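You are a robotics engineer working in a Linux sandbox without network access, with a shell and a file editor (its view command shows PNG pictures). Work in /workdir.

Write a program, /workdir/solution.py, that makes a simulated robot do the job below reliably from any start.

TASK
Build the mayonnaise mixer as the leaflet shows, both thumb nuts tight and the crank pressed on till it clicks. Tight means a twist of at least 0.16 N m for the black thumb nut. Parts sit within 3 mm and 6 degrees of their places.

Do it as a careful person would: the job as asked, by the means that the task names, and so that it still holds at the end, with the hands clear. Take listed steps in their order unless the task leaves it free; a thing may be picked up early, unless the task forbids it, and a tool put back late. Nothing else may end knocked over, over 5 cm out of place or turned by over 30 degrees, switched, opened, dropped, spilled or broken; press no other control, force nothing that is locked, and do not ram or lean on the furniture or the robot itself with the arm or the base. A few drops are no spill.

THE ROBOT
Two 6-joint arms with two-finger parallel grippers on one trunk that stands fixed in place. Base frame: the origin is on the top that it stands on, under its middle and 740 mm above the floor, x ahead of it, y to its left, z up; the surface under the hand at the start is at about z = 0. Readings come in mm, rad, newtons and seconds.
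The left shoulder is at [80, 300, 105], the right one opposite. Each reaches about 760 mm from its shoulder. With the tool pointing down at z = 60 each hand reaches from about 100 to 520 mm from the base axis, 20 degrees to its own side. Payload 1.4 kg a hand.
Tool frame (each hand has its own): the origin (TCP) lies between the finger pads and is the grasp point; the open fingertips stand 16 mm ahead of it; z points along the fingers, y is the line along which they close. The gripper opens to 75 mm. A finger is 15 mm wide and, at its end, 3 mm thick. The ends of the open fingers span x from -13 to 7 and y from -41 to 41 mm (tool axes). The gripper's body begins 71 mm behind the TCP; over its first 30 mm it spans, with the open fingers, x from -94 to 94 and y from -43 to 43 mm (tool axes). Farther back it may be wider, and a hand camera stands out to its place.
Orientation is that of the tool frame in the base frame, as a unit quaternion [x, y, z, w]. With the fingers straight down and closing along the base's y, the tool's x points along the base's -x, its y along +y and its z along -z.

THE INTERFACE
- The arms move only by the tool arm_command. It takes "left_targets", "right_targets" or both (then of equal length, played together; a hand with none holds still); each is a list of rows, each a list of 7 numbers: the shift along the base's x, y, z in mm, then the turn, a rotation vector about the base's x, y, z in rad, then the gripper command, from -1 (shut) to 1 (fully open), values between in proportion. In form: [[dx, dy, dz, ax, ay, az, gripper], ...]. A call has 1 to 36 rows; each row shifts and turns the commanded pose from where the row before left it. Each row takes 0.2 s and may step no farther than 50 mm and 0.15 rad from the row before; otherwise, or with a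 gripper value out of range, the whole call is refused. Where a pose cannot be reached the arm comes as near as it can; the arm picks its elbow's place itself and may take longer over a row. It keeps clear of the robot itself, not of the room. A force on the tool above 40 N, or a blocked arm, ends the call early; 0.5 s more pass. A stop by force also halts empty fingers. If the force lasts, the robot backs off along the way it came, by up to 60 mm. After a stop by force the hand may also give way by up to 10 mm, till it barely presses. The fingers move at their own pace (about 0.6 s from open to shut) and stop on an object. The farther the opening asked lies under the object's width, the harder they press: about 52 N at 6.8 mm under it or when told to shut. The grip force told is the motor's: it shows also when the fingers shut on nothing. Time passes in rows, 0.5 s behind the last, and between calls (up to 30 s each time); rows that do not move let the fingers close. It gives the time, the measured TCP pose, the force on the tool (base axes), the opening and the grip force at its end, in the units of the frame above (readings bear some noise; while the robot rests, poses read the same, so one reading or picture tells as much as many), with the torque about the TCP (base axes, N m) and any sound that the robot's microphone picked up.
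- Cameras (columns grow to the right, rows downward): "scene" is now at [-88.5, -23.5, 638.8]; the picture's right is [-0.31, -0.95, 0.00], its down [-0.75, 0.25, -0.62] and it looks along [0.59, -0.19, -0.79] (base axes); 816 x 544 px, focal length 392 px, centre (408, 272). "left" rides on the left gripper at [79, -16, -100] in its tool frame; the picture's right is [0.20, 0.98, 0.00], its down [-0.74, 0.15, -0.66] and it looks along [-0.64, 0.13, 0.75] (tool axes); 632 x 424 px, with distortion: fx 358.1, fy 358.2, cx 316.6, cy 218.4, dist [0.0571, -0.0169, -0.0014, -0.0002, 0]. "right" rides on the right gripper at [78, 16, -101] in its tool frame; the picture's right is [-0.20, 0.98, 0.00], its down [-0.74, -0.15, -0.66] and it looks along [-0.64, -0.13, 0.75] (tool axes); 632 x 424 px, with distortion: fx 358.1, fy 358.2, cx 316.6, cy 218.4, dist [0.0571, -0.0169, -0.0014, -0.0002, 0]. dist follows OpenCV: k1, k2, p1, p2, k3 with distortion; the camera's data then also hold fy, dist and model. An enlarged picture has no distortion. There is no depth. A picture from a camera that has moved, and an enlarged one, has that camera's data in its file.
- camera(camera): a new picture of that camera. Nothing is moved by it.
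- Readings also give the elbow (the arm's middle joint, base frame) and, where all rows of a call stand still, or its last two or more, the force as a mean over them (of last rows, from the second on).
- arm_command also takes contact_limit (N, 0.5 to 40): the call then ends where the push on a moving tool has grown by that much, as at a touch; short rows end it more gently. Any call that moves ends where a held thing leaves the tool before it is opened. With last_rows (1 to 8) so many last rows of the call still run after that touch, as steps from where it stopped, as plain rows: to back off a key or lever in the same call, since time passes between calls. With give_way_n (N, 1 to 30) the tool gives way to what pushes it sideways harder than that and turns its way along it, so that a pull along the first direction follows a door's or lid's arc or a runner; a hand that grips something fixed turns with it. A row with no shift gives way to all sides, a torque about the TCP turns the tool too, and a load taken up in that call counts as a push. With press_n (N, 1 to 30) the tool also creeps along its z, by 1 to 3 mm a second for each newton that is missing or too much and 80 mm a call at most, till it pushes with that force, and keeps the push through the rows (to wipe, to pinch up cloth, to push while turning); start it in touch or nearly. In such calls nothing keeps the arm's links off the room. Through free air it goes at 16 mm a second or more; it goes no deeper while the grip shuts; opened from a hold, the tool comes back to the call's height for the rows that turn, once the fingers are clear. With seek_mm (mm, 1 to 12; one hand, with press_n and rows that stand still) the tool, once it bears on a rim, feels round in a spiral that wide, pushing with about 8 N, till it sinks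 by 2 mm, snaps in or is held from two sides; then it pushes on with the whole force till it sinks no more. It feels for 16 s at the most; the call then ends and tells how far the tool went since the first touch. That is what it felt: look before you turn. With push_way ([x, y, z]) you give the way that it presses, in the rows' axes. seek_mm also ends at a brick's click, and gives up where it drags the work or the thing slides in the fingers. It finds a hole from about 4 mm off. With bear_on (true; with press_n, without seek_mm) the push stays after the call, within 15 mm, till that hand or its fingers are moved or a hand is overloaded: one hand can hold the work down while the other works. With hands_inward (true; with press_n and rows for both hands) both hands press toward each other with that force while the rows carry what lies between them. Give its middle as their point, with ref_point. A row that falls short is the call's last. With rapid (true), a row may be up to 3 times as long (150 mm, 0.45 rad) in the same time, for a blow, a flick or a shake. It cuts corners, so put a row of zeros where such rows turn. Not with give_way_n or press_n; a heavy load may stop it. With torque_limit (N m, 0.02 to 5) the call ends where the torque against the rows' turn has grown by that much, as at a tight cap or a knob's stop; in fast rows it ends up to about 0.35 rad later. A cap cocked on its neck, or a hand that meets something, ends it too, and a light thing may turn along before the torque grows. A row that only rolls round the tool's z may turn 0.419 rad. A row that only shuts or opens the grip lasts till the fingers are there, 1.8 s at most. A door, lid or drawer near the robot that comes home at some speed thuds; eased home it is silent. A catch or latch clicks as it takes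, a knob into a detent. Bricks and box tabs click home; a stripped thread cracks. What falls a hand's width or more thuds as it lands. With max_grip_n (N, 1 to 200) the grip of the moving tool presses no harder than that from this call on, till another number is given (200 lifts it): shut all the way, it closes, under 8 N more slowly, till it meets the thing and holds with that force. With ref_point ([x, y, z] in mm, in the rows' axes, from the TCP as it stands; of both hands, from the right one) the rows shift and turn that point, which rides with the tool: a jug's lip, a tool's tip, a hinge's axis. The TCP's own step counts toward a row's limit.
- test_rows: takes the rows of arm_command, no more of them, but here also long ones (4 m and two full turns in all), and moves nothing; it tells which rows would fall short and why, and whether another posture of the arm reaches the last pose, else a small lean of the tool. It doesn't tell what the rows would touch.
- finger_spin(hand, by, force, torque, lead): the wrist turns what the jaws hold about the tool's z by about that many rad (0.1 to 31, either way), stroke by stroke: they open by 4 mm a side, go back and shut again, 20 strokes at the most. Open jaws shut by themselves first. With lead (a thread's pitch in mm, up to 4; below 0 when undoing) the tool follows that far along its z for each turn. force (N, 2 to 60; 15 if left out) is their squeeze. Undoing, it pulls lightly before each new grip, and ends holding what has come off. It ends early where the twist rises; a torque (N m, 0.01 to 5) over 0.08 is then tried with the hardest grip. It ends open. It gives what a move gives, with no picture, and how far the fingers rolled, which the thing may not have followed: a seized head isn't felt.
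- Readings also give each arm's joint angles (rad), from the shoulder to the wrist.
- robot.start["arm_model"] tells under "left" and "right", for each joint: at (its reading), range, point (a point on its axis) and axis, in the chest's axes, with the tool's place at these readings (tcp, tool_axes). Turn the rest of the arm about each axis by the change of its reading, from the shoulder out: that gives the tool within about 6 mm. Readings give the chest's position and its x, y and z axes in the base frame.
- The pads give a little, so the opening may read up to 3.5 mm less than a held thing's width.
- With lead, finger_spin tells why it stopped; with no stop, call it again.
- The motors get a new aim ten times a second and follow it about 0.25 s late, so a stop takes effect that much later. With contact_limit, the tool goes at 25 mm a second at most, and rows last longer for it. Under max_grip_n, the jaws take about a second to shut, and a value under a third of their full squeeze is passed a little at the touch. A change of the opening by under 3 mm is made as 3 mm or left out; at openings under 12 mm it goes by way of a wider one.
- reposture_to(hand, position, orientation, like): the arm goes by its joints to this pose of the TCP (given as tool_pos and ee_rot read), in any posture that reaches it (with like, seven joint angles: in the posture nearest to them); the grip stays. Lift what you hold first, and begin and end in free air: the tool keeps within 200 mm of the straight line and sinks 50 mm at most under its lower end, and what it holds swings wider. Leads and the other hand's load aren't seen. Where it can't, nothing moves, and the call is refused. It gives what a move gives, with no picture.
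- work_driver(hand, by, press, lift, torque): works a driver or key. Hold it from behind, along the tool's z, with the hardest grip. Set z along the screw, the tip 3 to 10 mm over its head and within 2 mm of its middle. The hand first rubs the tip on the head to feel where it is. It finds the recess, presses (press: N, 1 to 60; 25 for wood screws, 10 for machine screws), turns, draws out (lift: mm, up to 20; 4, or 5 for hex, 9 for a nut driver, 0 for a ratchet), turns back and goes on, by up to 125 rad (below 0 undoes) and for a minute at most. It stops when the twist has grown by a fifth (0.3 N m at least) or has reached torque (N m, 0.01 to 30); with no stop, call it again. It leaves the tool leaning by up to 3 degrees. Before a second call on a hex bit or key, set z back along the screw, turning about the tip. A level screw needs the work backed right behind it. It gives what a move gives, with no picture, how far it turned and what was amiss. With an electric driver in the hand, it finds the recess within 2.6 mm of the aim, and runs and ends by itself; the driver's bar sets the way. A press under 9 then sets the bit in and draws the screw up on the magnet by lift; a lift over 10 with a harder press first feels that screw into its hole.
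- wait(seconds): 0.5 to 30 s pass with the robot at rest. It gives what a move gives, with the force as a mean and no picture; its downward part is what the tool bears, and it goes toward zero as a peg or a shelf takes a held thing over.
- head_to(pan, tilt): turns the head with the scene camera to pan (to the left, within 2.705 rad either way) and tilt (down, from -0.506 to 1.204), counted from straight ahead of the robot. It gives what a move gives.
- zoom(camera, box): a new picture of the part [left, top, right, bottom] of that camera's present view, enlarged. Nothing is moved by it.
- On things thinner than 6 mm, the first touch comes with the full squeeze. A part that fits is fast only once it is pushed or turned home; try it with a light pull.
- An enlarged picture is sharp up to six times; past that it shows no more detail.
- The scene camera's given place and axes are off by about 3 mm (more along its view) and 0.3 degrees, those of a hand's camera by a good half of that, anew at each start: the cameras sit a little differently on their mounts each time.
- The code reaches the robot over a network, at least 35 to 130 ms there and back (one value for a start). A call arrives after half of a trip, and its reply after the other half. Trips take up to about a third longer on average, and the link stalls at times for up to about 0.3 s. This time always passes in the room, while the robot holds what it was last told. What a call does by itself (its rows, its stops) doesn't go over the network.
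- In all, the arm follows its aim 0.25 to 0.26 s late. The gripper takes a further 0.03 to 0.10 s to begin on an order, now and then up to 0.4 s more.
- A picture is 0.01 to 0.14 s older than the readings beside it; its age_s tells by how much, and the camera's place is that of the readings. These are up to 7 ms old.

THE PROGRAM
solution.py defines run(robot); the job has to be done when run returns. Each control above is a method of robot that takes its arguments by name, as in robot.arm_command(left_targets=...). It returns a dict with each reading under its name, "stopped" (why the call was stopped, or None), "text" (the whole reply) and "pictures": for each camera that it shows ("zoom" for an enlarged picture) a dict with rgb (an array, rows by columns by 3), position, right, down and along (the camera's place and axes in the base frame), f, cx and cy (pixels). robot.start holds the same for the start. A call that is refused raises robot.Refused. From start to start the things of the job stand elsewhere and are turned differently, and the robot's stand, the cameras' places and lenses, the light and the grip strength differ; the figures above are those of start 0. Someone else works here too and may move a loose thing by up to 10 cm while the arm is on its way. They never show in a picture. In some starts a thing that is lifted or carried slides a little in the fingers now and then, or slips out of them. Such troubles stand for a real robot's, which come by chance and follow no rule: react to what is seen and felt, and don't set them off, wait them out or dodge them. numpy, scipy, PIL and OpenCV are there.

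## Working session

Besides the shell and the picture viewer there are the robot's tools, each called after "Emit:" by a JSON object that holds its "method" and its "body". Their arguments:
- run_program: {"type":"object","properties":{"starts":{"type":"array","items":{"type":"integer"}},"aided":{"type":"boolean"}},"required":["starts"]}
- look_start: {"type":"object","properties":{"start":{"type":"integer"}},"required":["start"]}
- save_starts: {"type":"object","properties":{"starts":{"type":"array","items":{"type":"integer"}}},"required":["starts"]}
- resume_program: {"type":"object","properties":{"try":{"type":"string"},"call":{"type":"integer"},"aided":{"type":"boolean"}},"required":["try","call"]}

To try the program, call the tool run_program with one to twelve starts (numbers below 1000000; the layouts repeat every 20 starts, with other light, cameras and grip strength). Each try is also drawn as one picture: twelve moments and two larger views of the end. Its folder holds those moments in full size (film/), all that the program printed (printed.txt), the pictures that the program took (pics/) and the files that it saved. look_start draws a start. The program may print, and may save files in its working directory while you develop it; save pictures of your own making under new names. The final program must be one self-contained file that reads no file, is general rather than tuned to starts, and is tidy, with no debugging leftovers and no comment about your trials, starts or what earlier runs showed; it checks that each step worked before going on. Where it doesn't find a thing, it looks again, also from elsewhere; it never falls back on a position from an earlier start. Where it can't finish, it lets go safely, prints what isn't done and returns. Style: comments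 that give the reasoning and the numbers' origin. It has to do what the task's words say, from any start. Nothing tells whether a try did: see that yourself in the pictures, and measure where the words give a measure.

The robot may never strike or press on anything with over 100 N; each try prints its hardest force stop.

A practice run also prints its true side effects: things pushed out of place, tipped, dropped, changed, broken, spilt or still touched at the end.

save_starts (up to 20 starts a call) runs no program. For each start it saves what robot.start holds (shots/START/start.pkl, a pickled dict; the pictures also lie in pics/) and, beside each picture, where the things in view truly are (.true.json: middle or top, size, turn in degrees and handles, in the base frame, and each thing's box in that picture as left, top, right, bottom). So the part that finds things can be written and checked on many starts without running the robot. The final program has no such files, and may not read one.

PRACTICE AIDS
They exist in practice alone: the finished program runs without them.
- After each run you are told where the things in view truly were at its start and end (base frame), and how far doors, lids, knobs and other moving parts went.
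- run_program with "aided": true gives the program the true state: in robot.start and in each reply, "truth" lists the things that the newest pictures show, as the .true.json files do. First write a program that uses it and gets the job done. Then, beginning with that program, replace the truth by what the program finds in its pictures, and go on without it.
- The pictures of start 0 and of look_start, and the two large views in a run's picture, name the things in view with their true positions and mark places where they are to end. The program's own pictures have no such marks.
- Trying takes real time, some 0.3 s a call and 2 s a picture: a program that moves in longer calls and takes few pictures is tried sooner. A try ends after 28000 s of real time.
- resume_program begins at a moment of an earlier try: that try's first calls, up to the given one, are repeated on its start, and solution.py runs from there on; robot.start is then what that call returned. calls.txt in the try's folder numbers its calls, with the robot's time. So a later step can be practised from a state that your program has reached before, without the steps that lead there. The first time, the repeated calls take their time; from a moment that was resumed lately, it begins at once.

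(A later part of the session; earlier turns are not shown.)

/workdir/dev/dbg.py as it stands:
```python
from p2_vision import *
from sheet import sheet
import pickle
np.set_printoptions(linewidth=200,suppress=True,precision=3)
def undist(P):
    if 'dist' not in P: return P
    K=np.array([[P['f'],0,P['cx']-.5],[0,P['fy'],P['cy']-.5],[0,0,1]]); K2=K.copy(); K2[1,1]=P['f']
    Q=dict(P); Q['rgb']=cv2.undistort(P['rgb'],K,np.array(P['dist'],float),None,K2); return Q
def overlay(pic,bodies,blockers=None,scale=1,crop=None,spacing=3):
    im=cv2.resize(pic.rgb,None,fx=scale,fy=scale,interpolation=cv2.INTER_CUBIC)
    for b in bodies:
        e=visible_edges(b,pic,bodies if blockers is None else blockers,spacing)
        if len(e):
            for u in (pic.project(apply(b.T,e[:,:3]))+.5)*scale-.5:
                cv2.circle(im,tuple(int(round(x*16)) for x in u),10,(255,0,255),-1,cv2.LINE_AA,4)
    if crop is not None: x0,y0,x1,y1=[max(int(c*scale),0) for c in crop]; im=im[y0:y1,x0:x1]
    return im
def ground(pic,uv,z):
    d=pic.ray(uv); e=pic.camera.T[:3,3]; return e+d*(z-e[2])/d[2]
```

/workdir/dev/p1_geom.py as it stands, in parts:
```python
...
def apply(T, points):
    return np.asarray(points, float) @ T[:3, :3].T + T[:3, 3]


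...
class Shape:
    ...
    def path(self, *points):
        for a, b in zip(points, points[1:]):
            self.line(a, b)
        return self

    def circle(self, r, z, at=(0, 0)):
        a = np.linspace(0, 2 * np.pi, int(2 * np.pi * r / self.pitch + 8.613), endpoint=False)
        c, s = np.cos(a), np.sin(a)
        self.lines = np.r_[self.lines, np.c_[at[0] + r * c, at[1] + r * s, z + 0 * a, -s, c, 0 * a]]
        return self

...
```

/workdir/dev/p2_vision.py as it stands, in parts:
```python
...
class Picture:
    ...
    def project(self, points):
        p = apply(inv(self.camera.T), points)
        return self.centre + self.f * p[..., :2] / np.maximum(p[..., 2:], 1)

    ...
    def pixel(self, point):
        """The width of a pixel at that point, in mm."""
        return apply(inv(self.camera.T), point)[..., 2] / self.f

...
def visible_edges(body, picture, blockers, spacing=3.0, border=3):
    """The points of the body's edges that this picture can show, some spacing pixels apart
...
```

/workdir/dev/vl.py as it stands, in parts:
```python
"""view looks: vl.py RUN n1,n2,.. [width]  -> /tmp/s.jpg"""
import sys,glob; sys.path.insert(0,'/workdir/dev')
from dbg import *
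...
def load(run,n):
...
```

```bash
cd /workdir; grep -n "== bridge" -A400 runs/029_start105/log.txt | grep -v "trim \[\|  part \[" | cut -c1-170 | head -120
```

```text
75:== bridge  call 66  t 109  real 147
76-   grasp [-17. -41.  27.] [ 0.27  0.27 -0.92] q [ 0.14  0.48  1.57  0.77  1.34 -0.61]
77-    look 10 sure 1.10 hand [-1.3 -0.  -1.7] offset [ 0.4 -0.6  0.4 -3.3  0.3  0.4] {'bridge': 1.09, 'stand': -1.0}
79-      bring [-4.  -0.   3.8] [0.4 0.3 0. ]
80-      bring [-0.2 -0.2  1.4] [ 0.2 -0.1 -0.1]
82-      bring [  6.    6.  -19.8] [ 0.2 -0.1 -0.1]
83-      bring [-2.7 -1.  -5.9] [-0.3  1.1 -0. ]
84-      bring [ 1.   0.7 -2.1] [0.2 0.3 0.1]
86-    look 11 sure 1.12 hand [ 0.6 -1.3  0.3] offset [ 0.1 -0.6  0.5 -3.5 -0.   0.2] {'bridge': 1.1, 'stand': -1.0}
88-      bring [ 0.4  2.  -2.4] [-0.2  0.4  0.2]
90-      bring [  6.4   8.  -22.7] [-0.2  0.4  0.2]
91-      bring [-1.9 -0.1 -1.8] [-0.2  0.6  0.3]
92-      bring [-2.5 -0.8 -1.1] [-0.1  0.6 -0. ]
93-      bring [-0.6 -0.1 -0.8] [0.1 0.3 0. ]
95-   opening 19.0 20 57.6
96-    look 12 sure 1.23 hand [-0.7 -0.5 -0.4] offset [ 0.1 -0.6  0.6 -3.6  0.1  0.3] {'bridge': 1.11, 'stand': -1.0}
98-      tries [0.78, 1.0]
99-    look 13 sure 1.02 hand [0.7 0.5 2.1] offset [-0.1 -0.3  0.  -3.3 -0.2 -0. ] {'bridge': 1.0, 'stand': 0.99}
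101:== bridge carried  call 83  t 137  real 172
102-      bring [  6.1  -0.  -16.6] [ 0.1 -0.6 -0. ]
103-      bring [5.2 1.3 1.8] [ 0.2 -1.   0.3]
104-      bring [ 0.5 -0.8  3.4] [ 0. -1.  0.]
105-      bring [1.1 0.7 0.6] [ 0.1 -0.1  0. ]
110-    look 14 sure 1.02 hand [-0.6 -0.3 -0.4] offset [ 0.2 -0.3  0.1 -3.2  0.1 -0.1] {'bridge': 1.01, 'stand': 0.91}
112-    lined up? [1.6 0.2 0.3] [ 0.2 -0.1 -0.3]
113-      bring [1.6 0.2 0.3] [ 0.2 -0.1 -0.3]
119-    look 15 sure 1.03 hand [-0.1 -0.2 -0.1] offset [ 0.1 -0.3  0.1 -3.2  0.1 -0.2] {'bridge': 1.01, 'stand': 0.92}
121-    lined up? [ 0.7  0.  -0.7] [ 0.   0.1 -0. ]
126-      lower 49.3 [-0.4  0. ] [2.0, -0.2, 0.7]
127-      lower 45.1 [-0.6  0.5] [1.3, -0.5, 0.8]
128-      lower 42.3 [-0.8 -0.4] [1.8, -1.7, 0.3]
129-      lower 33.9 [-0.5 -0.3] [2.2, -0.4, 0.6]
130-      lower 31.2 [-0.8 -0.6] [2.0, -2.3, 2.0]
131-      lower 30.6 [-0.8 -0.5] [0.5, -2.0, 4.5]
132-      lower 23.6 [-0.3 -0.4] [1.6, 0.3, 0.1]
133-      lower 19.5 [-0.5  0.9] [1.3, -1.2, 3.1]
134-      lower 19.5 [-0.4 -0.4] [0.0, -2.1, 6.7]
135-      lower 20.8 [0.1 0.1] [0.8, -4.4, 8.8]
136-      stuck 20.6
137-      tries [0.89, 0.98]
138-    look 16 sure 1.02 hand [ 0.3 -0.3  0.1] offset [-0.1 -0.4  0.2 -3.4 -0.1 -0. ] {'bridge': 0.98, 'stand': 0.96}
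140-      lower 33.7 [-0.5 -1.3] [2.1, -0.7, 0.3]
141-      lower 25.1 [-1.2  0.1] [0.8, 1.2, 0.3]
142-      lower 19.9 [-0.9  0.1] [1.5, -1.0, 1.9]
143-      lower 18.9 [-0.7  0.4] [1.4, -0.6, 5.5]
144-      lower 20.2 [-0.5 -1.3] [1.7, -5.9, 6.4]
145-      lower 20.4 [-0.6 -0.4] [0.8, -2.4, 8.6]
146-      stuck 20.7
147-      tries [0.87, 0.95]
148-    look 17 sure 1.00 hand [ 0.2 -0.5  0.3] offset [-0.1 -0.4  0.1 -3.4 -0.  -0.1] {'bridge': 0.95, 'stand': 0.97}
150-      lower 35.3 [-1.4  0. ] [1.6, -0.8, 1.1]
151-      lower 29.1 [-1.3 -0.4] [1.0, -0.2, 0.7]
152-      lower 27.9 [-1.2 -0.2] [1.5, -3.7, 5.0]
153-      lower 28.4 [-0.8 -0.1] [1.7, -2.2, 6.9]
154-      lower 28.4 [-0.6  0.9] [1.5, -1.9, 7.9]
155-      stuck 28.7
156-    look 18 sure 1.00 hand [-0.9  0.5 -0.7] offset [ 0.  -0.4  0.2 -3.2 -0.   0.2] {'bridge': 0.88, 'stand': 0.97}
158-      lower 35.2 [ 0.1 -0.6] [1.1, -1.5, 1.4]
159-      lower 34.3 [ 0.1 -1.1] [-1.0, -2.8, 4.4]
160-      lower 34.5 [-0.3 -0.1] [-1.3, -2.1, 4.5]
161-      lower 33.2 [0.2 0. ] [-0.3, -2.3, 6.0]
162-      lower 33.3 [-0.2 -0.2] [-0.2, -2.4, 6.2]
163-      lower 33.2 [ 0.2 -0.4] [-0.1, -3.1, 8.3]
164-      stuck 33.7
165-    look 19 sure 0.98 hand [ 0.8 -0.2  0.2] offset [-0.1 -0.4  0.2 -3.4 -0.2  0. ] {'bridge': 0.96, 'stand': 0.97}
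167-bridge: the bridge doesn't go in
168:== bridge  call 150  t 225  real 318
169-      aim_here [0.    0.001 0.    0.    0.    0.   ] None
170-    look 20 sure 0.99 hand [-0.3 -0.4  0.4] offset [-0.1 -0.3  0.  -3.2  0.1  0.1] {'bridge': 1.08, 'stand': 0.94}
172-    look 21 sure 1.13 hand [-1.4  2.9 -1.6] offset [ 0.4 -0.3  0.3 -3.4  0.2  0.3] {'bridge': 1.1, 'stand': -1.0}
174-      bring [10.7 -2.3 12.6] [ 0.6 -2.8 -0.4]
175-      bring [5.7 0.2 7.8] [ 0.2 -1.6 -0. ]
176-      bring [4.4 0.1 4.6] [ 0.2 -1.1 -0. ]
177-      bring [3.9 0.  4.4] [ 0.1 -0.9 -0. ]
179-    look 22 sure 1.14 hand [-0.9 -0.1  0.6] offset [ 0.4 -0.5  0.6 -3.5  0.2  0.1] {'bridge': 1.07, 'stand': -1.0}
181-      bring [  1.1   0.6 -14.3] [0.1 0.2 0.1]
182-      bring [1.8 0.6 3. ] [ 0.2 -0.5  0.1]
183-      bring [ 0.4 -0.4  1.5] [-0.1 -0.2  0. ]
184-      bring [ 0.2 -0.4  0.6] [-0.1 -0.1  0. ]
186-    look 23 sure 1.06 hand [ 1.3 -0.2  0.1] offset [ 0.3 -0.2  0.2 -3.4  0.1  0.1] {'bridge': 1.09, 'stand': -1.0}
188-   grasp [-23. -43.  27.] [ 0.43 -0.25 -0.87] q [0.27 0.43 1.68 0.65 1.93 0.72]
189-    look 25 sure 1.10 hand [ 0.7 -0.   0.8] offset [ 0.2 -0.3  0.2 -3.5 -0.1  0.3] {'bridge': 1.12, 'stand': -1.0}
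191-      bring [-6.9 -2.2 -5.9] [-0.9  1.6  0.2]
192-      bring [ 0.2  1.  -0.4] [ 0.2 -0.1  0.1]
194-      bring [ 10.1  -4.7 -20.3] [ 0.2 -0.1  0.1]
195-      bring [-2.8 -1.2 -3.1] [-0.4  0.9 -0.1]
196-      bring [-0.2  0.5  1.8] [ 0.1  0.1 -0. ]
198-    look 26 sure 1.10 hand [-0.5  3.1 -0.3] offset [ 0.7 -0.3  0.2 -3.5 -0.1  0.5] {'bridge': 1.1, 'stand': -1.0}
200-      bring [ 0.3 -2.4  2.3] [ 0.1  0.2 -0.4]
202-      bring [  9.8  -7.9 -16.8] [ 0.1  0.2 -0.4]
203-      bring [-1.5 -1.4 -0.1] [ 0.1  0.5 -0.3]
206-   opening 19.2 20 58.0
207-    look 27 sure 1.12 hand [-0.5 -0.4 -0.3] offset [ 0.7 -0.5  0.5 -3.7 -0.   0.5] {'bridge': 1.09, 'stand': -1.0}
209-      tries [0.79, 0.88]
210-    look 28 sure 1.00 hand [-0.6 -0.7  0.6] offset [ 0.7 -0.2  0.1 -3.1  0.1  0.7] {'bridge': 0.88, 'stand': 1.0}
212:== bridge carried  call 199  t 300  real 411
213-      bring [  6.4   1.1 -18.1] [-2.8  4.   0.2]
214-      bring [ 0.4 -1.4  4.1] [ 0.4 -1.1  0.1]
215-      bring [ 1.9 -0.6 -2. ] [-0.6  0.4 -0.1]
216-      bring [0.4 0.6 2.5] [ 0.5 -0.9 -0.3]
218-    look 29 sure 1.02 hand [0.2 0.3 0.4] offset [ 0.8 -0.2 -0.  -3.1  0.3  0.7] {'bridge': 0.9, 'stand': 0.92}
220-    lined up? [ 0.  -0.5  1.7] [ 0.1 -0.4 -0.3]
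222-      lower 48.0 [1.7 2.3] [0.1, 2.2, 0.9]
223-      lower 46.6 [1.1 0.3] [0.2, -0.5, 1.0]
224-      lower 45.5 [-0.1 -0.3] [0.9, -0.9, -0.3]
225-      lower 44.8 [0.1 0.3] [2.4, 0.1, 1.5]
226-      lower 37.4 [-0.6  1.1] [1.4, 0.5, -0.2]
227-      lower 31.0 [-0.7  0.4] [3.0, -0.1, 0.5]
228-      lower 25.0 [-0.5  0.5] [2.1, 0.0, -0.3]
229-      lower 19.5 [-0.7  0.7] [2.3, 1.2, 0.3]
230-      lower 12.8 [-0.8  0.4] [2.9, 0.6, 0.4]
231-      lower 8.1 [-0.8  0.6] [2.0, 1.4, 0.6]
232-      lower 7.3 [-0.8  0.7] [1.8, 1.0, 6.2]
233-      lower 7.2 [-0.2  0.5] [1.8, 1.9, 6.1]
234-      lower 7.4 [-0.2  0.3] [2.2, 1.4, 7.4]
235-      stuck 7.8
236-      tries [0.47, 0.89]
237-    look 30 sure 1.01 hand [ 0.4  0.2 -0.3] offset [ 0.7 -0.2  0.2 -3.4  0.3  0.6] {'bridge': 0.89, 'stand': 1.0}
239-      lower 38.9 [-0.7  0. ] [1.7, 0.7, 0.4]
240-      lower 34.2 [-1.   0.5] [2.7, 0.9, 0.8]
```

```bash
cd /workdir; grep -n "== bridge carried" -A400 runs/029_start111/log.txt | grep -v "trim \[" | cut -c1-170 | awk 'NR<130' | grep -v "bring \[.\{0,22\}\] .*zzz"
```

```text
88:== bridge carried  call 73  t 134  real 160
89-      bring [  5.3   1.  -12.1] [-0.1 -1.3 -0. ]
90-      bring [ 2.6 -0.8  1.5] [-0.1 -0.8 -0.2]
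91-      bring [ 1.5 -0.   1.2] [ 0.1 -0.5 -0. ]
95-    look 13 sure 1.06 hand [-0.5  0.   0.5] offset [-0.8 -0.7  0.9  0.9 -0.6 -1.6] {'bridge': 0.95, 'stand': 0.88}
96-      part [-0.6 -0.   0.5] [-0. -0.  0.] at [ 292.7 -259.5  204.6]
97-    lined up? [ 1.6 -0.2  0.5] [ 0.1 -0.4 -0.1]
98-      bring [ 1.6 -0.2  0.5] [ 0.1 -0.4 -0.1]
101-    look 14 sure 1.06 hand [ 0.3  0.5 -0.4] offset [-0.7 -0.5  0.9  0.9 -0.6 -1.6] {'bridge': 0.95, 'stand': 0.89}
102-      part [ 0.3  0.5 -0.5] [-0.   0.1  0.1] at [ 293.8 -259.3  205. ]
103-    lined up? [ 0.4 -0.5 -0. ] [-0.   0.1 -0.1]
107-      lower 47.4 [0.9 0.4] [2.2, -0.9, -0.3]
108-      lower 44.8 [0.4 0.4] [2.6, 0.6, 0.0]
109-      lower 37.1 [-1.2  0.5] [2.0, -0.8, 0.5]
110-      lower 31.0 [-0.9 -0.1] [2.3, -1.6, 0.5]
111-      lower 30.1 [-0.9 -0.2] [0.0, -1.2, 3.2]
112-      lower 29.4 [-0.7 -0. ] [1.2, -2.1, 3.1]
113-      lower 29.3 [-0.2 -0.2] [0.6, -1.2, 4.8]
114-      lower 24.9 [-0.1  0.3] [1.1, 0.1, 4.4]
115-      lower 25.4 [-0.1  0.2] [0.4, 0.1, 5.2]
116-      lower 25.9 [0.3 0.4] [0.0, -1.8, 8.6]
117-      stuck 26.3
118-      tries [0.87, 0.94]
119-    look 15 sure 1.07 hand [-0.  -0.7 -0.1] offset [-0.8 -0.8  1.   0.7 -0.6 -1.7] {'bridge': 0.94, 'stand': 0.94}
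120-      part [-0.9 -1.1 -1.9] [-1.5  3.7  0.2] at [ 294.2 -260.2  194.1]
121-      lower 33.8 [-0.8 -1. ] [1.9, -0.8, 0.3]
122-      lower 29.8 [-1.2  0.1] [1.8, -0.2, 2.8]
123-      lower 29.5 [-0.5  0.4] [-0.5, 0.1, 4.4]
124-      lower 29.4 [-0.1 -1.3] [1.2, -2.4, 7.1]
125-      stuck 30.1
126-    look 16 sure 1.02 hand [-0.2 -0.1  0.3] offset [-0.9 -0.8  1.   0.8 -0.6 -1.6] {'bridge': 0.91, 'stand': 0.94}
127-      part [-0.8 -1.2 -0.2] [-0.8  1.1 -1.1] at [ 294.2 -260.3  195. ]
128-      lower 35.5 [-0.8 -0.6] [2.2, -1.3, 1.7]
129-      lower 32.3 [-0.2 -0.4] [0.9, -2.0, 2.0]
130-      lower 31.8 [-0.3 -0.5] [0.4, -2.6, 4.4]
131-      lower 32.6 [-0.4  0.5] [-0.5, -2.0, 8.0]
132-      stuck 33.4
133-    look 17 sure 1.03 hand [ 0.3  0.5 -0.5] offset [-0.8 -0.7  1.   0.7 -0.7 -1.7] {'bridge': 0.89, 'stand': 0.93}
134-      part [-0.3  0.1 -0.7] [-0.5  0.9 -0.3] at [ 294.1 -260.3  192.9]
135-      lower 33.7 [-0.2 -0.4] [1.7, 0.3, 1.4]
136-      lower 32.8 [-0.3 -0.3] [0.1, -1.3, 4.5]
137-      lower 33.5 [-0.6 -0.2] [1.6, -1.3, 5.3]
138-      lower 33.5 [-0.1 -0.3] [0.2, -0.9, 6.9]
139-      stuck 34.3
140-      tries [0.84, 0.9]
141-    look 18 sure 1.02 hand [ 0.  -0.3 -0.4] offset [-1.  -0.7  1.   0.8 -0.9 -1.9] {'bridge': 0.9, 'stand': 0.93}
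142-      part [-0.6 -1.  -1.1] [-0.9  1.5 -0.7] at [ 294.  -260.3  193. ]
143-bridge: the bridge doesn't go in
144-== bridge  call 129  t 202  real 269
145-      aim_here [0.    0.    0.002 0.    0.    0.   ] None
146-    look 19 sure 1.03 hand [0.1 0.3 1. ] offset [-0.8 -0.6  0.7  0.9 -0.6 -1.6] {'bridge': 1.09, 'stand': 0.98}
147-      part [-1.1 -0.2  1.8] [-0.3 -0.6 -1. ] at [ 291.6 -260.   196.1]
148-      tries [0.39, 0.43, 0.45]
149-    look 20 sure 0.93 hand [-3.1  2.1 -1. ] offset [-0.3 -1.   1.5  0.4  0.  -0.3] {'bridge': 0.45, 'stand': -1.0}
150-      part [-4.7  0.8 -4.5] [-3.7  7.1  0.4] at [ 494.1 -247.8   48.7]
151-      bring [ 5.8 -2.8 -6.5] [-0.7 -0.8  0.7]
152-      bring [ 5.8 -1.  -3.3] [-0.5 -0.9  0.8]
153-      bring [ 2.5 -1.3 -1.7] [-0.4 -0.4  0.6]
154-      bring [ 1.1 -0.9 -1.8] [-0.4 -0.1  0.4]
156-      tries [0.43, 0.44, 0.48]
157-    look 21 sure 0.98 hand [-2.8  1.7  1.6] offset [ 0.  -1.6  2.5 -0.2  0.2  0.9] {'bridge': 0.48, 'stand': -1.0}
158-      part [-3.6  0.7 -0.6] [-3.5  4.5 -0.2] at [ 495.7 -248.    45.8]
159-      bring [  4.1  -2.2 -17. ] [-0.7 -0.1  1.2]
160-      bring [3.5 0.7 2.4] [ 0.2 -0.7  0.1]
161-      bring [2.1 0.7 1.8] [ 0.  -0.5 -0.1]
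162-      bring [1.  1.5 0.4] [ 0.  -0.3  0.6]
165-   SHORT [ 0.001  0.037  0.022 -0.071  0.003  0.005] ["right joints allow a turn about the tool's z of: [2.793, -1.396]"]
166-      tries [0.61, 0.56, 0.61, 0.6, 0.58]
167-      tries [0.46, 0.48, 0.5]
168-    look 22 sure 0.61 hand [ 4.3 -1.2 -2.2] offset [-0.2 -0.4  1.2  0.4 -0.1 -1.1] {'bridge': 0.5, 'stand': -1.0}
169-      part [5.7 1.1 0.2] [ 0.3 -1.4  2.4] at [ 504.5 -250.    26. ]
170-bridge: the bridge isn't where it was
171-== bridge  call 150  t 236  real 323
172-      aim_here [ 0.     0.002  0.    -0.001  0.     0.001] None
173-   bridge 1.15 [ 509. -237.   26.] 0 False
174-   bridge 0.71 [ 528. -226.   26.] 0 False
175-   bridge 0.6 [ 509. -191.   26.] 0 True
176-   right small gear 0.56 [ 579. -163.   19.] 43 False
177-    look 24 sure 0.99 hand [ 2.1 -2.8 -0.8] offset [-0.5 -0.2  0.9  0.7  0.3 -1.5] {'stand': -1.0}
178-      tries [0.74, 1.04]
179-    look 26 sure 1.04 hand [ 1.1  4.3 -0.9] offset [-0.2 -0.5  1.   0.5 -0.8 -1.1] {'stand': 1.11}
180-    look 28 sure 1.10 hand [ 1.2 -0.9 -1. ] offset [-0.2 -0.2  1.3  0.4 -0.  -0.8] {'stand': 1.25}
181-    look 30 sure 1.14 hand [-0.8  1.2  0.2] offset [-0.1 -0.1  1.   0.7 -0.3 -1.1] {'stand': 0.9}
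182-   bridge 0.66 [ 509. -237.   26.] 0 False
183-   bridge 0.65 [ 509. -237.   26.] 0 False
184-    look 32 sure 1.14 hand [ 0.3 -0.   1.7] offset [-0.2 -0.2  0.7  0.6 -0.5 -1.2] {'stand': 0.96}
185-   bridge 1.06 [ 509. -237.   26.] 0 False
186-   bridge 1.06 [ 509. -237.   26.] 0 False
187-   bridge 1.06 [ 509. -237.   26.] 0 False
188-   bridge 0.61 [ 528. -227.   27.] 1 False
189-   bridge 0.6 [ 528. -227.   27.] 1 False
190-   bridge 0.58 [ 508. -192.   28.] 1 False
191-    look 34 sure 1.01 hand [ 1.4  0.5 -0.6] offset [-0.3 -0.4  0.7  0.6 -1.3 -1.6] {'stand': -1.0}
192-   right small gear 0.72 [ 316. -606.   19.] 43 True
193-    look 36 sure 1.01 hand [-2.4 -1.8 -0.2] offset [-0.7 -0.3  0.6  0.8 -1.2 -1.2] {'stand': -1.0}
194-    look 38 sure 1.23 hand [ 0.6 -0.3 -2.1] offset [-0.4 -0.4  1.7  0.  -0.2 -1.3] {'stand': -1.0}
195-    look 40 sure 1.06 hand [-1.7  2.8 -0.3] offset [-0.  -0.   1.2  0.6 -0.1 -1. ] {'stand': 0.89}
196-   bridge 1.15 [ 509. -237.   26.] 0 False
197-   bridge 1.15 [ 509. -237.   26.] 0 False
198-   bridge 0.65 [ 509. -191.   27.] 0 True
199-    look 42 sure 0.90 hand [ 2.2 -0.4  2.7] offset [-0.3  0.4 -0.2  1.2 -0.5 -1.2] {'stand': 1.02}
200-   bridge 1.15 [ 509. -238.   27.] 1 False
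201-   bridge 0.65 [ 529. -227.   27.] 1 False
202-    look 44 sure 1.09 hand [-1.1  2.1 -2.5] offset [-0.6 -0.2  0.9  0.8 -0.9 -1.6] {'stand': 1.11}
203-    look 46 sure 0.90 hand [0.4 0.2 2.5] offset [-0.4 -0.3  0.8  0.7 -0.4 -0.9] {'stand': -1.0}
204-   bridge 0.56 [ 509. -238.   26.] 1 False
205-    look 48 sure 0.92 hand [ 1.8  2.7 -0.2] offset [-0.1 -0.3  0.7  0.7 -0.7 -0.9] {'stand': -1.0}
206-bridge: the bridge isn't to be found
207-== bridge  call 212  t 404  real 513
208-      aim_here [ 0.     0.    -0.005  0.004  0.     0.   ] None
209-      tries [0.83, 0.81]
210-   bridge 1.14 [ 509. -237.   26.] 0 False
211-   bridge 0.71 [ 528. -226.   26.] 0 False
212-   bridge 0.57 [ 508. -191.   26.] 0 True
213-    look 51 sure 1.05 hand [-0.9 -1.5  0.1] offset [-0.4 -0.4  0.9  0.7 -0.7 -1. ] {'stand': 1.11}
214-    look 53 sure 0.92 hand [ 0.9 -1.3  0.3] offset [-0.6 -0.2  0.4  0.9 -0.7 -1.2] {'stand': 1.06}
215-   bridge 1.15 [ 509. -238.   26.] 1 False
216-   bridge 0.67 [ 529. -227.   26.] 0 False
217-   bridge 0.59 [ 509. -192.   26.] 0 False
218-    look 55 sure 0.92 hand [ 0.7  3.5 -1.4] offset [-0.2 -0.2  0.7  0.8 -0.6 -1.1] {'stand': 0.74}
219-    look 57 sure 0.98 hand [ 0.7  0.5 -1. ] offset [-0.2 -0.2  0.7  0.8 -1.1 -1.3] {'stand': -1.0}
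220-    look 59 sure 0.97 hand [ 3.  -4.1 -2. ] offset [-0.4 -0.3  0.8  0.8  0.3 -1.5] {'stand': -1.0}
221-    look 61 sure 1.07 hand [-1.   4.5 -1.6] offset [ 0.1 -0.2  0.6  0.9 -0.5 -0.9] {'stand': 0.99}
222-   bridge 1.07 [ 509. -237.   26.] 0 False
223-   bridge 1.06 [ 509. -237.   26.] 0 False
224-   bridge 1.06 [ 509. -237.   26.] 0 False
225-   bridge 0.61 [ 509. -192.   26.] 0 False
226-   bridge 0.61 [ 528. -226.   26.] 1 False
227-   bridge 0.61 [ 509. -192.   26.] 0 False
```

```bash
cd /workdir; grep -n "== crank carried" -A400 runs/029_start107/log.txt | grep -v "trim \[\|bring \[" | cut -c1-170 | head -75; echo; grep -n "== crank carried" -A400 runs/029_start109/log.txt | grep -v "trim \[\|bring \[" | cut -c1-170 | awk '/== funnel/{exit} {print}' | grep -v "  part \[\|tries"
```

```text
801:== crank carried  call 774  t 1373  real 2027
810-      tries [0.62, 0.84, 0.84, 1.01]
811-      tries [0.82, 0.83, 0.78]
812-    look 97 sure 1.01 hand [2.2 4.4 5.8] offset [ 1.4  0.   1.2 -5.2  3.1 -0.4] {'crank': 0.81, 'large gear': 0.84, 'stand': 1.17}
813-      part [3.5 3.9 6.2] [-1.3 -2.3  0.8] at [ 327.4 -294.5  232.2]
814-    lined up? [-2.6 -3.  -3. ] [2.8 1.6 0.1]
824-      tries [0.83, 0.82, 0.77]
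825-    look 98 sure 1.02 hand [-0.8 -0.1  0.8] offset [ 1.4 -0.2  1.  -4.8  3.   0. ] {'crank': 0.84, 'large gear': 0.81, 'stand': 1.21}
826-      part [-0.8 -0.   0.8] [ 0.2 -0.3  0.2] at [ 324.5 -299.   225.3]
827-    lined up? [1.2 0.7 3.6] [-0.1 -0.7 -0.4]
832-      tries [0.87, 0.86, 0.86]
833-    look 99 sure 1.04 hand [-0.2  1.1 -0.4] offset [ 1.6  0.2  0.7 -4.1  3.   0.7] {'crank': 0.85, 'large gear': 0.88, 'stand': 1.2}
834-      part [-0.3  1.2 -0.4] [-0.   0.1 -0.1] at [ 324.6 -296.6  229.6]
835-    lined up? [ 0.9 -1.6 -0.5] [0.1 0.4 0.1]
839-      lower 16.7 [-1.2  0.4] [-0.1, 2.9, 1.5]
840-   SHORT [ 0.003  0.024 -0.019  0.024  0.037  0.076] ["right joints allow a turn about the tool's z of: [1.396, -3.142]"]
841-      lower 13.8 [0.6 0.7] [0.4, 1.4, 1.6]
842-      lower 12.2 [-1.9 -0.9] [1.0, 0.7, 0.5]
843-      lower 11.7 [-1.5  0.1] [0.5, 2.1, 2.1]
844-   SHORT [0.006 0.024 0.001 0.06  0.017 0.072] ["right joints allow a turn about the tool's z of: [1.396, -2.967]"]
845-      lower 11.7 [-1.   0.5] [1.6, 1.8, 4.4]
846-      stuck 11.4
847-      tries [0.87, 0.88, 0.84]
848-    look 100 sure 1.03 hand [-0.1 -0.2  0.5] offset [ 1.9  0.   1.1 -4.9  3.7 -0. ] {'crank': 0.83, 'large gear': 0.94, 'stand': -1.0}
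849-      part [ 0.2 -0.6  0.6] [-0.6 -0.1  0.2] at [ 327.1 -299.3  231.3]
855-      tries [0.83, 0.83, 0.82]
856-    look 101 sure 1.00 hand [ 0.3 -0.1  0.2] offset [ 1.7 -0.2  1.2 -5.2  3.3 -0.3] {'crank': 0.81, 'large gear': 0.84, 'stand': 1.19}
857-      part [ 0.4 -0.1  0.2] [ 0.2 -0.2  0.3] at [ 326.8 -297.3  225.8]
858-    lined up? [-1.4 -0.2  2.9] [-0.3 -0.8 -2.1]
860-   SHORT [ 0.007  0.034 -0.047  0.058  0.044  0.081] ["right joints allow a turn about the tool's z of: [1.222, -3.142]"]
863-   SHORT [ 0.005  0.034 -0.047  0.066  0.042  0.083] ["right joints allow a turn about the tool's z of: [1.222, -3.142]"]
865-   SHORT [ 0.     0.027 -0.045  0.055  0.034  0.07 ] ["right joints allow a turn about the tool's z of: [1.222, -3.142]"]
867-      tries [0.87, 0.87, 0.83]
868-    look 102 sure 1.04 hand [-0.7 -1.4 -0.9] offset [ 1.3  0.1  0.8 -4.3  3.1  0.5] {'crank': 0.84, 'large gear': 0.9, 'stand': 1.2}
869-      part [-0.9 -1.4 -0.9] [ 0.2  0.4 -0.4] at [ 325.4 -299.   227.1]
870-    lined up? [0.6 0.8 1.3] [ 0.6 -1.   0.4]
877-      lower 15.2 [-0.5 -1.4] [0.9, -0.5, 1.3]
878-      lower 15.5 [1.6 1.4] [0.0, 1.2, 0.6]
879-   SHORT [-0.     0.046  0.002  0.015 -0.016  0.07 ] ["right joints allow a turn about the tool's z of: [1.222, -3.142]"]
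880-      lower 12.0 [ 1.5 -1.7] [-1.8, -0.8, 5.4]
881-      lower 11.2 [-0.7  1.3] [0.2, 2.8, 2.2]
882-   SHORT [ 0.006  0.023 -0.009  0.069  0.029  0.079] ["right joints allow a turn about the tool's z of: [1.396, -3.142]"]
883-      lower 12.5 [-1.1  1.1] [1.7, 1.1, 2.4]
884-   SHORT [0.002 0.028 0.002 0.077 0.003 0.071] ["right joints allow a turn about the tool's z of: [1.222, -3.142]"]
885-      lower 12.5 [-0.9  0.9] [1.9, -0.2, 4.5]
886-      stuck 11.4
887-      tries [0.89, 0.88, 0.85]
888-    look 103 sure 1.04 hand [0.3 0.7 0.6] offset [ 1.3 -0.1  1.  -4.8  2.9  0.1] {'crank': 0.84, 'large gear': 0.94, 'stand': -1.0}
889-      part [0.4 0.8 0.7] [ 0.2 -0.2  0.8] at [ 327.  -298.6  231.5]
891-   SHORT [-0.01   0.034 -0.047  0.057 -0.006  0.077] ["right joints allow a turn about the tool's z of: [1.222, -3.142]"]
894-   SHORT [-0.006  0.03  -0.047  0.058 -0.005  0.074] ["right joints allow a turn about the tool's z of: [1.222, -3.142]"]
896-   SHORT [-0.006  0.03  -0.046  0.061  0.001  0.074] ["right joints allow a turn about the tool's z of: [1.222, -3.142]"]
898-   SHORT [-0.006  0.034 -0.047  0.062  0.036  0.079] ["right joints allow a turn about the tool's z of: [1.222, -3.142]"]
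900-      tries [0.85, 0.86, 0.85]
901-    look 104 sure 1.04 hand [-0.4  0.4 -1.1] offset [ 1.3  0.1  0.8 -4.3  2.6  0.3] {'crank': 0.81, 'large gear': 0.91, 'stand': 1.18}
902-      part [-0.8  0.6 -1.2] [-0.   0.5  0.2] at [ 325.1 -298.2  225.9]
903-    lined up? [ 0.6 -0.1  2.4] [-0.1 -1.1 -0.2]
910-   SHORT [-0.004  0.027 -0.039  0.051 -0.003  0.071] ["right joints allow a turn about the tool's z of: [1.222, -3.142]"]
911-      lower 11.1 [-1.6 -2.5] [0.4, 0.7, 2.2]
912-      lower 11.1 [-0.6  1. ] [0.1, 3.2, 1.6]
913-   SHORT [0.004 0.029 0.003 0.047 0.009 0.074] ["right joints allow a turn about the tool's z of: [1.222, -3.142]"]
914-      lower 11.4 [-1.1  0.3] [0.5, 1.2, 5.9]
915-      seek None ['the right tool went since the first touch: [-0.9, 0.3, -0.3]']
916-      aim_here [-0.002 -0.006  0.008 -0.031  0.005 -0.019] None
917-      tries [0.86, 0.8, 0.86]
918-    look 105 sure 0.98 hand [ 1.7 -1.7  0.8] offset [ 0.7 -0.3  1.4 -6.3  2.4 -1.4] {'crank': 0.82, 'large gear': 0.92, 'stand': -1.0}
919-      part [ 1.5 -1.2  0.7] [ 0.9  0.6 -0.2] at [ 327.3 -302.   228.2]
920-      stuck 13.7
921-      tries [0.86, 0.86]
922-    look 106 sure 1.04 hand [ 0.6 -0.1 -0.1] offset [ 0.6 -0.4  1.7 -7.3  2.5 -2.4] {'crank': 0.78, 'large gear': 0.98, 'stand': -1.0}
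923-      part [ 1.4 -1.8  0.4] [ 0.3  4.4 -0.1] at [ 330.9 -305.2  231. ]
932-      tries [0.84, 0.84, 0.83]
933-    look 107 sure 1.09 hand [-1.4 -0.   0.5] offset [ 0.8 -0.6  1.6 -6.7  2.6 -1.9] {'crank': 0.75, 'large gear': 0.96, 'stand': -1.0}
934-      part [-0.9 -0.2  0.8] [ 0.4 -0.2 -0.1] at [ 323.1 -298.7  228.6]
935-    lined up? [2.  0.  0.4] [-0.9  0.   0.4]

878:== crank carried  call 885  t 1631  real 2189
885-    look 129 sure 1.04 hand [ 0.3 -0.4 -0.1] offset [-1.3 -0.7  0.2  3.3 -1.6  4.9] {'crank': 0.96, 'large gear': 0.85, 'stand': 1.21}
887-    lined up? [-0.5  0.   1.9] [ 0.   0.6 -0.8]
890-      lower 14.9 [-1.1  0.3] [0.3, 0.1, 4.0]
891-      lower 14.7 [-0.9  0. ] [0.5, -0.9, 5.7]
892-      stuck 15.4
893-    look 130 sure 1.03 hand [-0.4 -0.9 -1. ] offset [-1.4 -0.6  0.3  3.4 -1.5  4.8] {'crank': 0.95, 'large gear': 0.89, 'stand': -1.0}
899-    look 131 sure 1.06 hand [ 0.3  0.5 -0.3] offset [-1.  -0.4  0.2  3.5 -1.2  5. ] {'crank': 0.96, 'large gear': 0.84, 'stand': 1.2}
901-    lined up? [ 0.6 -0.7  0.2] [-0.2 -0.3 -0.2]
905-      lower 14.0 [-0.5  0.2] [0.8, 0.4, 4.8]
906-      lower 13.6 [-0.1  0.4] [-0.5, -0.3, 6.4]
907-      stuck 13.8
908-    look 132 sure 1.05 hand [-0.7 -0.2  0.6] offset [-1.4 -0.7  0.2  3.5 -1.6  4.8] {'crank': 0.95, 'large gear': 0.86, 'stand': -1.0}
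914-    look 133 sure 1.04 hand [ 0.2  1.  -0.5] offset [-1.1 -0.4  0.1  3.6 -1.5  5.1] {'crank': 0.97, 'large gear': 0.87, 'stand': 1.2}
916-    lined up? [-0.7 -0.1 -1.5] [-0.1 -0.1 -0.5]
919-      lower 14.8 [-0.1  0.3] [0.4, 1.6, 2.1]
920-      lower 13.6 [-0.5 -0.3] [0.6, 0.0, 3.7]
921-      lower 13.5 [-0.1  0.2] [-0.3, -0.1, 4.3]
922-      lower 13.3 [-0.3  0.6] [-0.3, 0.9, 6.1]
923-      seek None ['the right tool went since the first touch: [1.5, -0.3, -0.8]']
924-      aim_here [ 0.003 -0.007 -0.005  0.     0.001  0.   ] None
926-    look 134 sure 1.01 hand [-0.3 -0.7  0.9] offset [-1.3 -0.7  0.2  3.5 -1.6  4.9] {'crank': 0.93, 'large gear': 0.84, 'stand': -1.0}
928-      stuck 13.5
929-    look 135 sure 1.00 hand [-0.7  0.3 -0.6] offset [-1.3 -0.7  0.2  3.7 -1.7  4.8] {'crank': 0.96, 'large gear': 0.85, 'stand': -1.0}
941-    look 136 sure 1.04 hand [ 0.7 -1.1  0.3] offset [-1.4 -0.5  0.1  3.6 -1.4  5.1] {'crank': 0.94, 'large gear': 0.87, 'stand': 1.2}
943-    lined up? [-0.6  2.  -0.1] [0.6 0.1 0.6]
951-    look 137 sure 1.04 hand [-0.1  0.3  0. ] offset [-1.3 -0.6  0.1  3.6 -1.4  5.2] {'crank': 0.94, 'large gear': 0.85, 'stand': 1.2}
953-    lined up? [-0.3 -0.5  0.6] [ 0.2  0.2 -0.2]
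955-      lower 14.6 [-0.9 -0.1] [0.3, -0.1, 1.8]
956-      lower 13.2 [-0.9 -0.5] [1.4, 0.3, 1.2]
957-      lower 12.9 [-1.1 -0.5] [1.3, 0.3, 2.7]
958-      lower 12.4 [-0.9 -0.1] [0.1, 0.4, 4.4]
959-      seek None ['the right tool went since the first touch: [10.6, 0.9, -0.9]']
960-      aim_here [ 0.003 -0.009 -0.003  0.     0.005  0.   ] None
962-    look 138 sure 0.99 hand [0.3 0.6 0.3] offset [-1.2 -0.7  0.2  3.5 -1.5  5. ] {'crank': 0.92, 'large gear': 0.81, 'stand': -1.0}
964-      stuck 14.0
965-    look 139 sure 0.99 hand [-1.3  0.1  0.3] offset [-1.2 -0.9  0.1  3.7 -1.5  5. ] {'crank': 0.95, 'large gear': 0.82, 'stand': -1.0}
967-crank: the crank doesn't go in
968-== crank  call 971  t 1738  real 2410
969-      aim_here [ 0.    -0.001  0.002  0.     0.002  0.   ] None
970-    look 140 sure 1.00 hand [-0.7  0.6  1. ] offset [-1.1 -0.8 -0.3  4.1 -1.5  5. ] {'crank': 1.15, 'stand': -1.0}
972-    look 141 sure 0.00 hand [0. 0. 0.] offset [-1.1 -0.8 -0.3  4.1 -1.5  5. ] {'crank': 1.1, 'stand': -1.0}
978-    look 142 sure 0.00 hand [0. 0. 0.] offset [-1.1 -0.8 -0.3  4.1 -1.5  5. ] {'crank': 1.06, 'stand': -1.0}
991-    look 143 sure 1.06 hand [-1.2 -1.8 -7.5] offset [-0.9 -0.6  0.9  2.9 -0.7  5.4] {'crank': 1.09, 'stand': -1.0}
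994-   grasp [-8.  2. 23.] [-0.23  0.67 -0.7 ] q [ 0.48  0.55  1.54  0.9   0.79 -1.36]
995-    look 145 sure 1.00 hand [0.5 2.1 2. ] offset [-0.6 -0.5  0.3  3.1 -0.5  5.8] {'crank': 1.06, 'stand': -1.0}
1002-    look 146 sure 0.90 hand [ 0.4 -2.  -1.2] offset [-0.9 -0.3  0.4  3.2 -0.7  5.5] {'crank': 0.94, 'stand': -1.0}
1013-   opening 23.0 23.4 55.1
1014-    look 147 sure 0.00 hand [0. 0. 0.] offset [-0.9 -0.3  0.4  3.2 -0.7  5.5] {'crank': 1.07, 'stand': -1.0}
1017-    look 148 sure 1.00 hand [-2.4  0.8  2.1] offset [-2.2 -0.3 -0.2  4.2 -2.4  4.3] {'crank': 0.94, 'large gear': 0.91, 'stand': 1.15}
1019:== crank carried  call 1026  t 1815  real 2500
1026-    look 149 sure 1.02 hand [-0.6 -1.  -0.4] offset [-2.4 -0.4 -0.1  4.3 -2.3  4.2] {'crank': 0.94, 'large gear': 0.87, 'stand': 1.19}
1028-    lined up? [ 1.1  1.9 -0.6] [0.3 0.5 0.2]
1033-    look 150 sure 1.03 hand [0.  0.  0.3] offset [-2.4 -0.4 -0.2  4.3 -2.4  4. ] {'crank': 0.93, 'large gear': 0.89, 'stand': 1.18}
1035-    lined up? [-0.  -0.1 -1. ] [-0.4  1.  -0.1]
1037-      lower 14.7 [ 0.5 -0.2] [1.2, 0.0, 2.1]
1038-      lower 12.3 [ 1.  -0.4] [0.7, 0.3, 2.0]
1039-      lower 12.1 [ 0.4 -0.9] [1.2, -0.7, 3.1]
1040-      lower 5.9 [ 2.4 -0.6] [0.1, 0.1, 1.8]
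1041-   SHORT [0.004 0.013 0.036 0.134 0.039 0.004] ["right joints allow a turn about the tool's z of: [2.618, -1.745]"]
1042-      push 12 -1.0 [2.8, 2.0, 6.2] False
1043-   SHORT [-0.002  0.04   0.073  0.223  0.076 -0.004] ["right joints allow a turn about the tool's z of: [2.094, -1.745]"]
1044-      push 20 -3.7 [1.2, 2.6, 14.8] False
1045-   SHORT [-0.006  0.054  0.095  0.287  0.101 -0.006] ["right joints allow a turn about the tool's z of: [1.745, -1.571]"]
1046-      push 26 -6.5 [0.8, 0.7, 19.6] False
1047-   SHORT [ 0.     0.061  0.117  0.34   0.126 -0.006] ["right joints allow a turn about the tool's z of: [1.222, -1.047]", 'heard: snap']
1048-   SOUND ['heard: snap']
1049-      push 31 -8.4 [1.2, 0.8, 26.2] True
1050-    look 151 sure 0.98 hand [-1.  -0.1  0.3] offset [-2.4 -0.9  0.   4.1 -2.2  4.1] {'crank': 0.87, 'large gear': 0.9, 'stand': 1.12}
1052-   seated [-0.71 -0.04  0.82  0.01 -0.01  0.01] [1.08 0.02]
```

```bash
cd /workdir/dev; cat > /tmp/crop.py <<'E'
"""crop.py RUN body z half n1,n2 [raw] : crops round a point of a body"""
import sys; sys.path.insert(0,'/workdir/dev')
from vl import *
run,name,z,half=sys.argv[1],sys.argv[2],float(sys.argv[3]),float(sys.argv[4]); ims=[]; S=int(([a[1:] for a in sys.argv if a[0]=='@']+[300])[0])
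for n in sys.argv[5].split(','):
    n,_,which=n.partition(':')
    d,allb,bodies,arms,pics=load(run,n); P=apply(allb[name].T,[0,0,z])
    for i,p in enumerate(pics):
        if which and str(i) not in which: continue
        u,v=p.project(P); r=half/p.pixel(P); s=S/2/r
        M=np.array([[s,0,S/2-s*u],[0,s,S/2-s*v]]); im=cv2.warpAffine(p.rgb,M,(S,S),flags=cv2.INTER_CUBIC)
        if 'raw' not in sys.argv:
            for b in bodies:
                e=visible_edges(b,p,bodies+arms,3)
                for w in (p.project(apply(b.T,e[:,:3]))@M[:,:2].T+M[:,2]) if len(e) else []:
                    if abs(w).max()<2000: cv2.circle(im,tuple(int(round(x*16)) for x in w),12,(255,0,255),-1,cv2.LINE_AA,4)
        ims.append(cv2.putText(im,f'{n}',(5,20),0,.6,(255,255,0),2))
k=1860//S
while len(ims)%k and len(ims)>k: ims.append(ims[0]*0)
cv2.imwrite('/tmp/s.jpg',np.vstack([np.hstack(ims[i:i+k]) for i in range(0,len(ims),k)])[...,::-1])
E
python /tmp/crop.py 029_start109 "large gear" 56 22 128,129,134,136,138,150 raw
```

```text
(no output)
```

View /tmp/s.jpg

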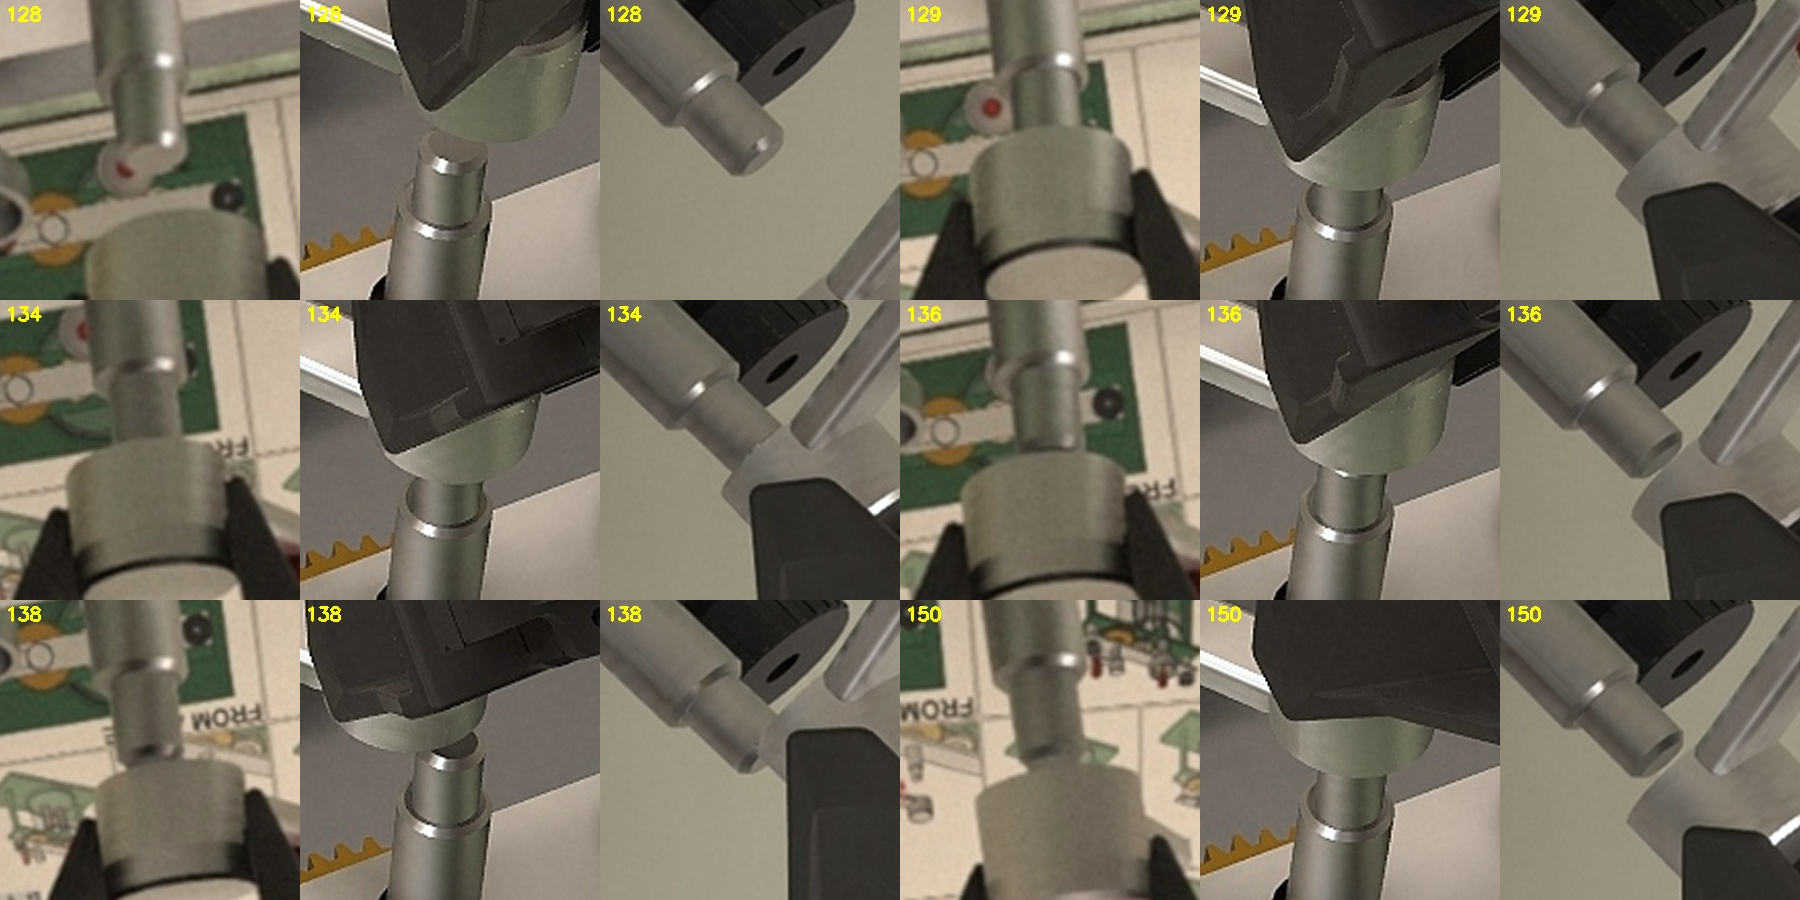

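```bash
cd /workdir/dev; python /tmp/crop.py 029_start109 "large gear" 58 26 129,134,136,138 @460 ; cp /tmp/s.jpg /tmp/s2.jpg;  python /tmp/crop.py 029_start109 "large gear" 62 30 129,134,137,150 @310
```

```text
(no output)
```

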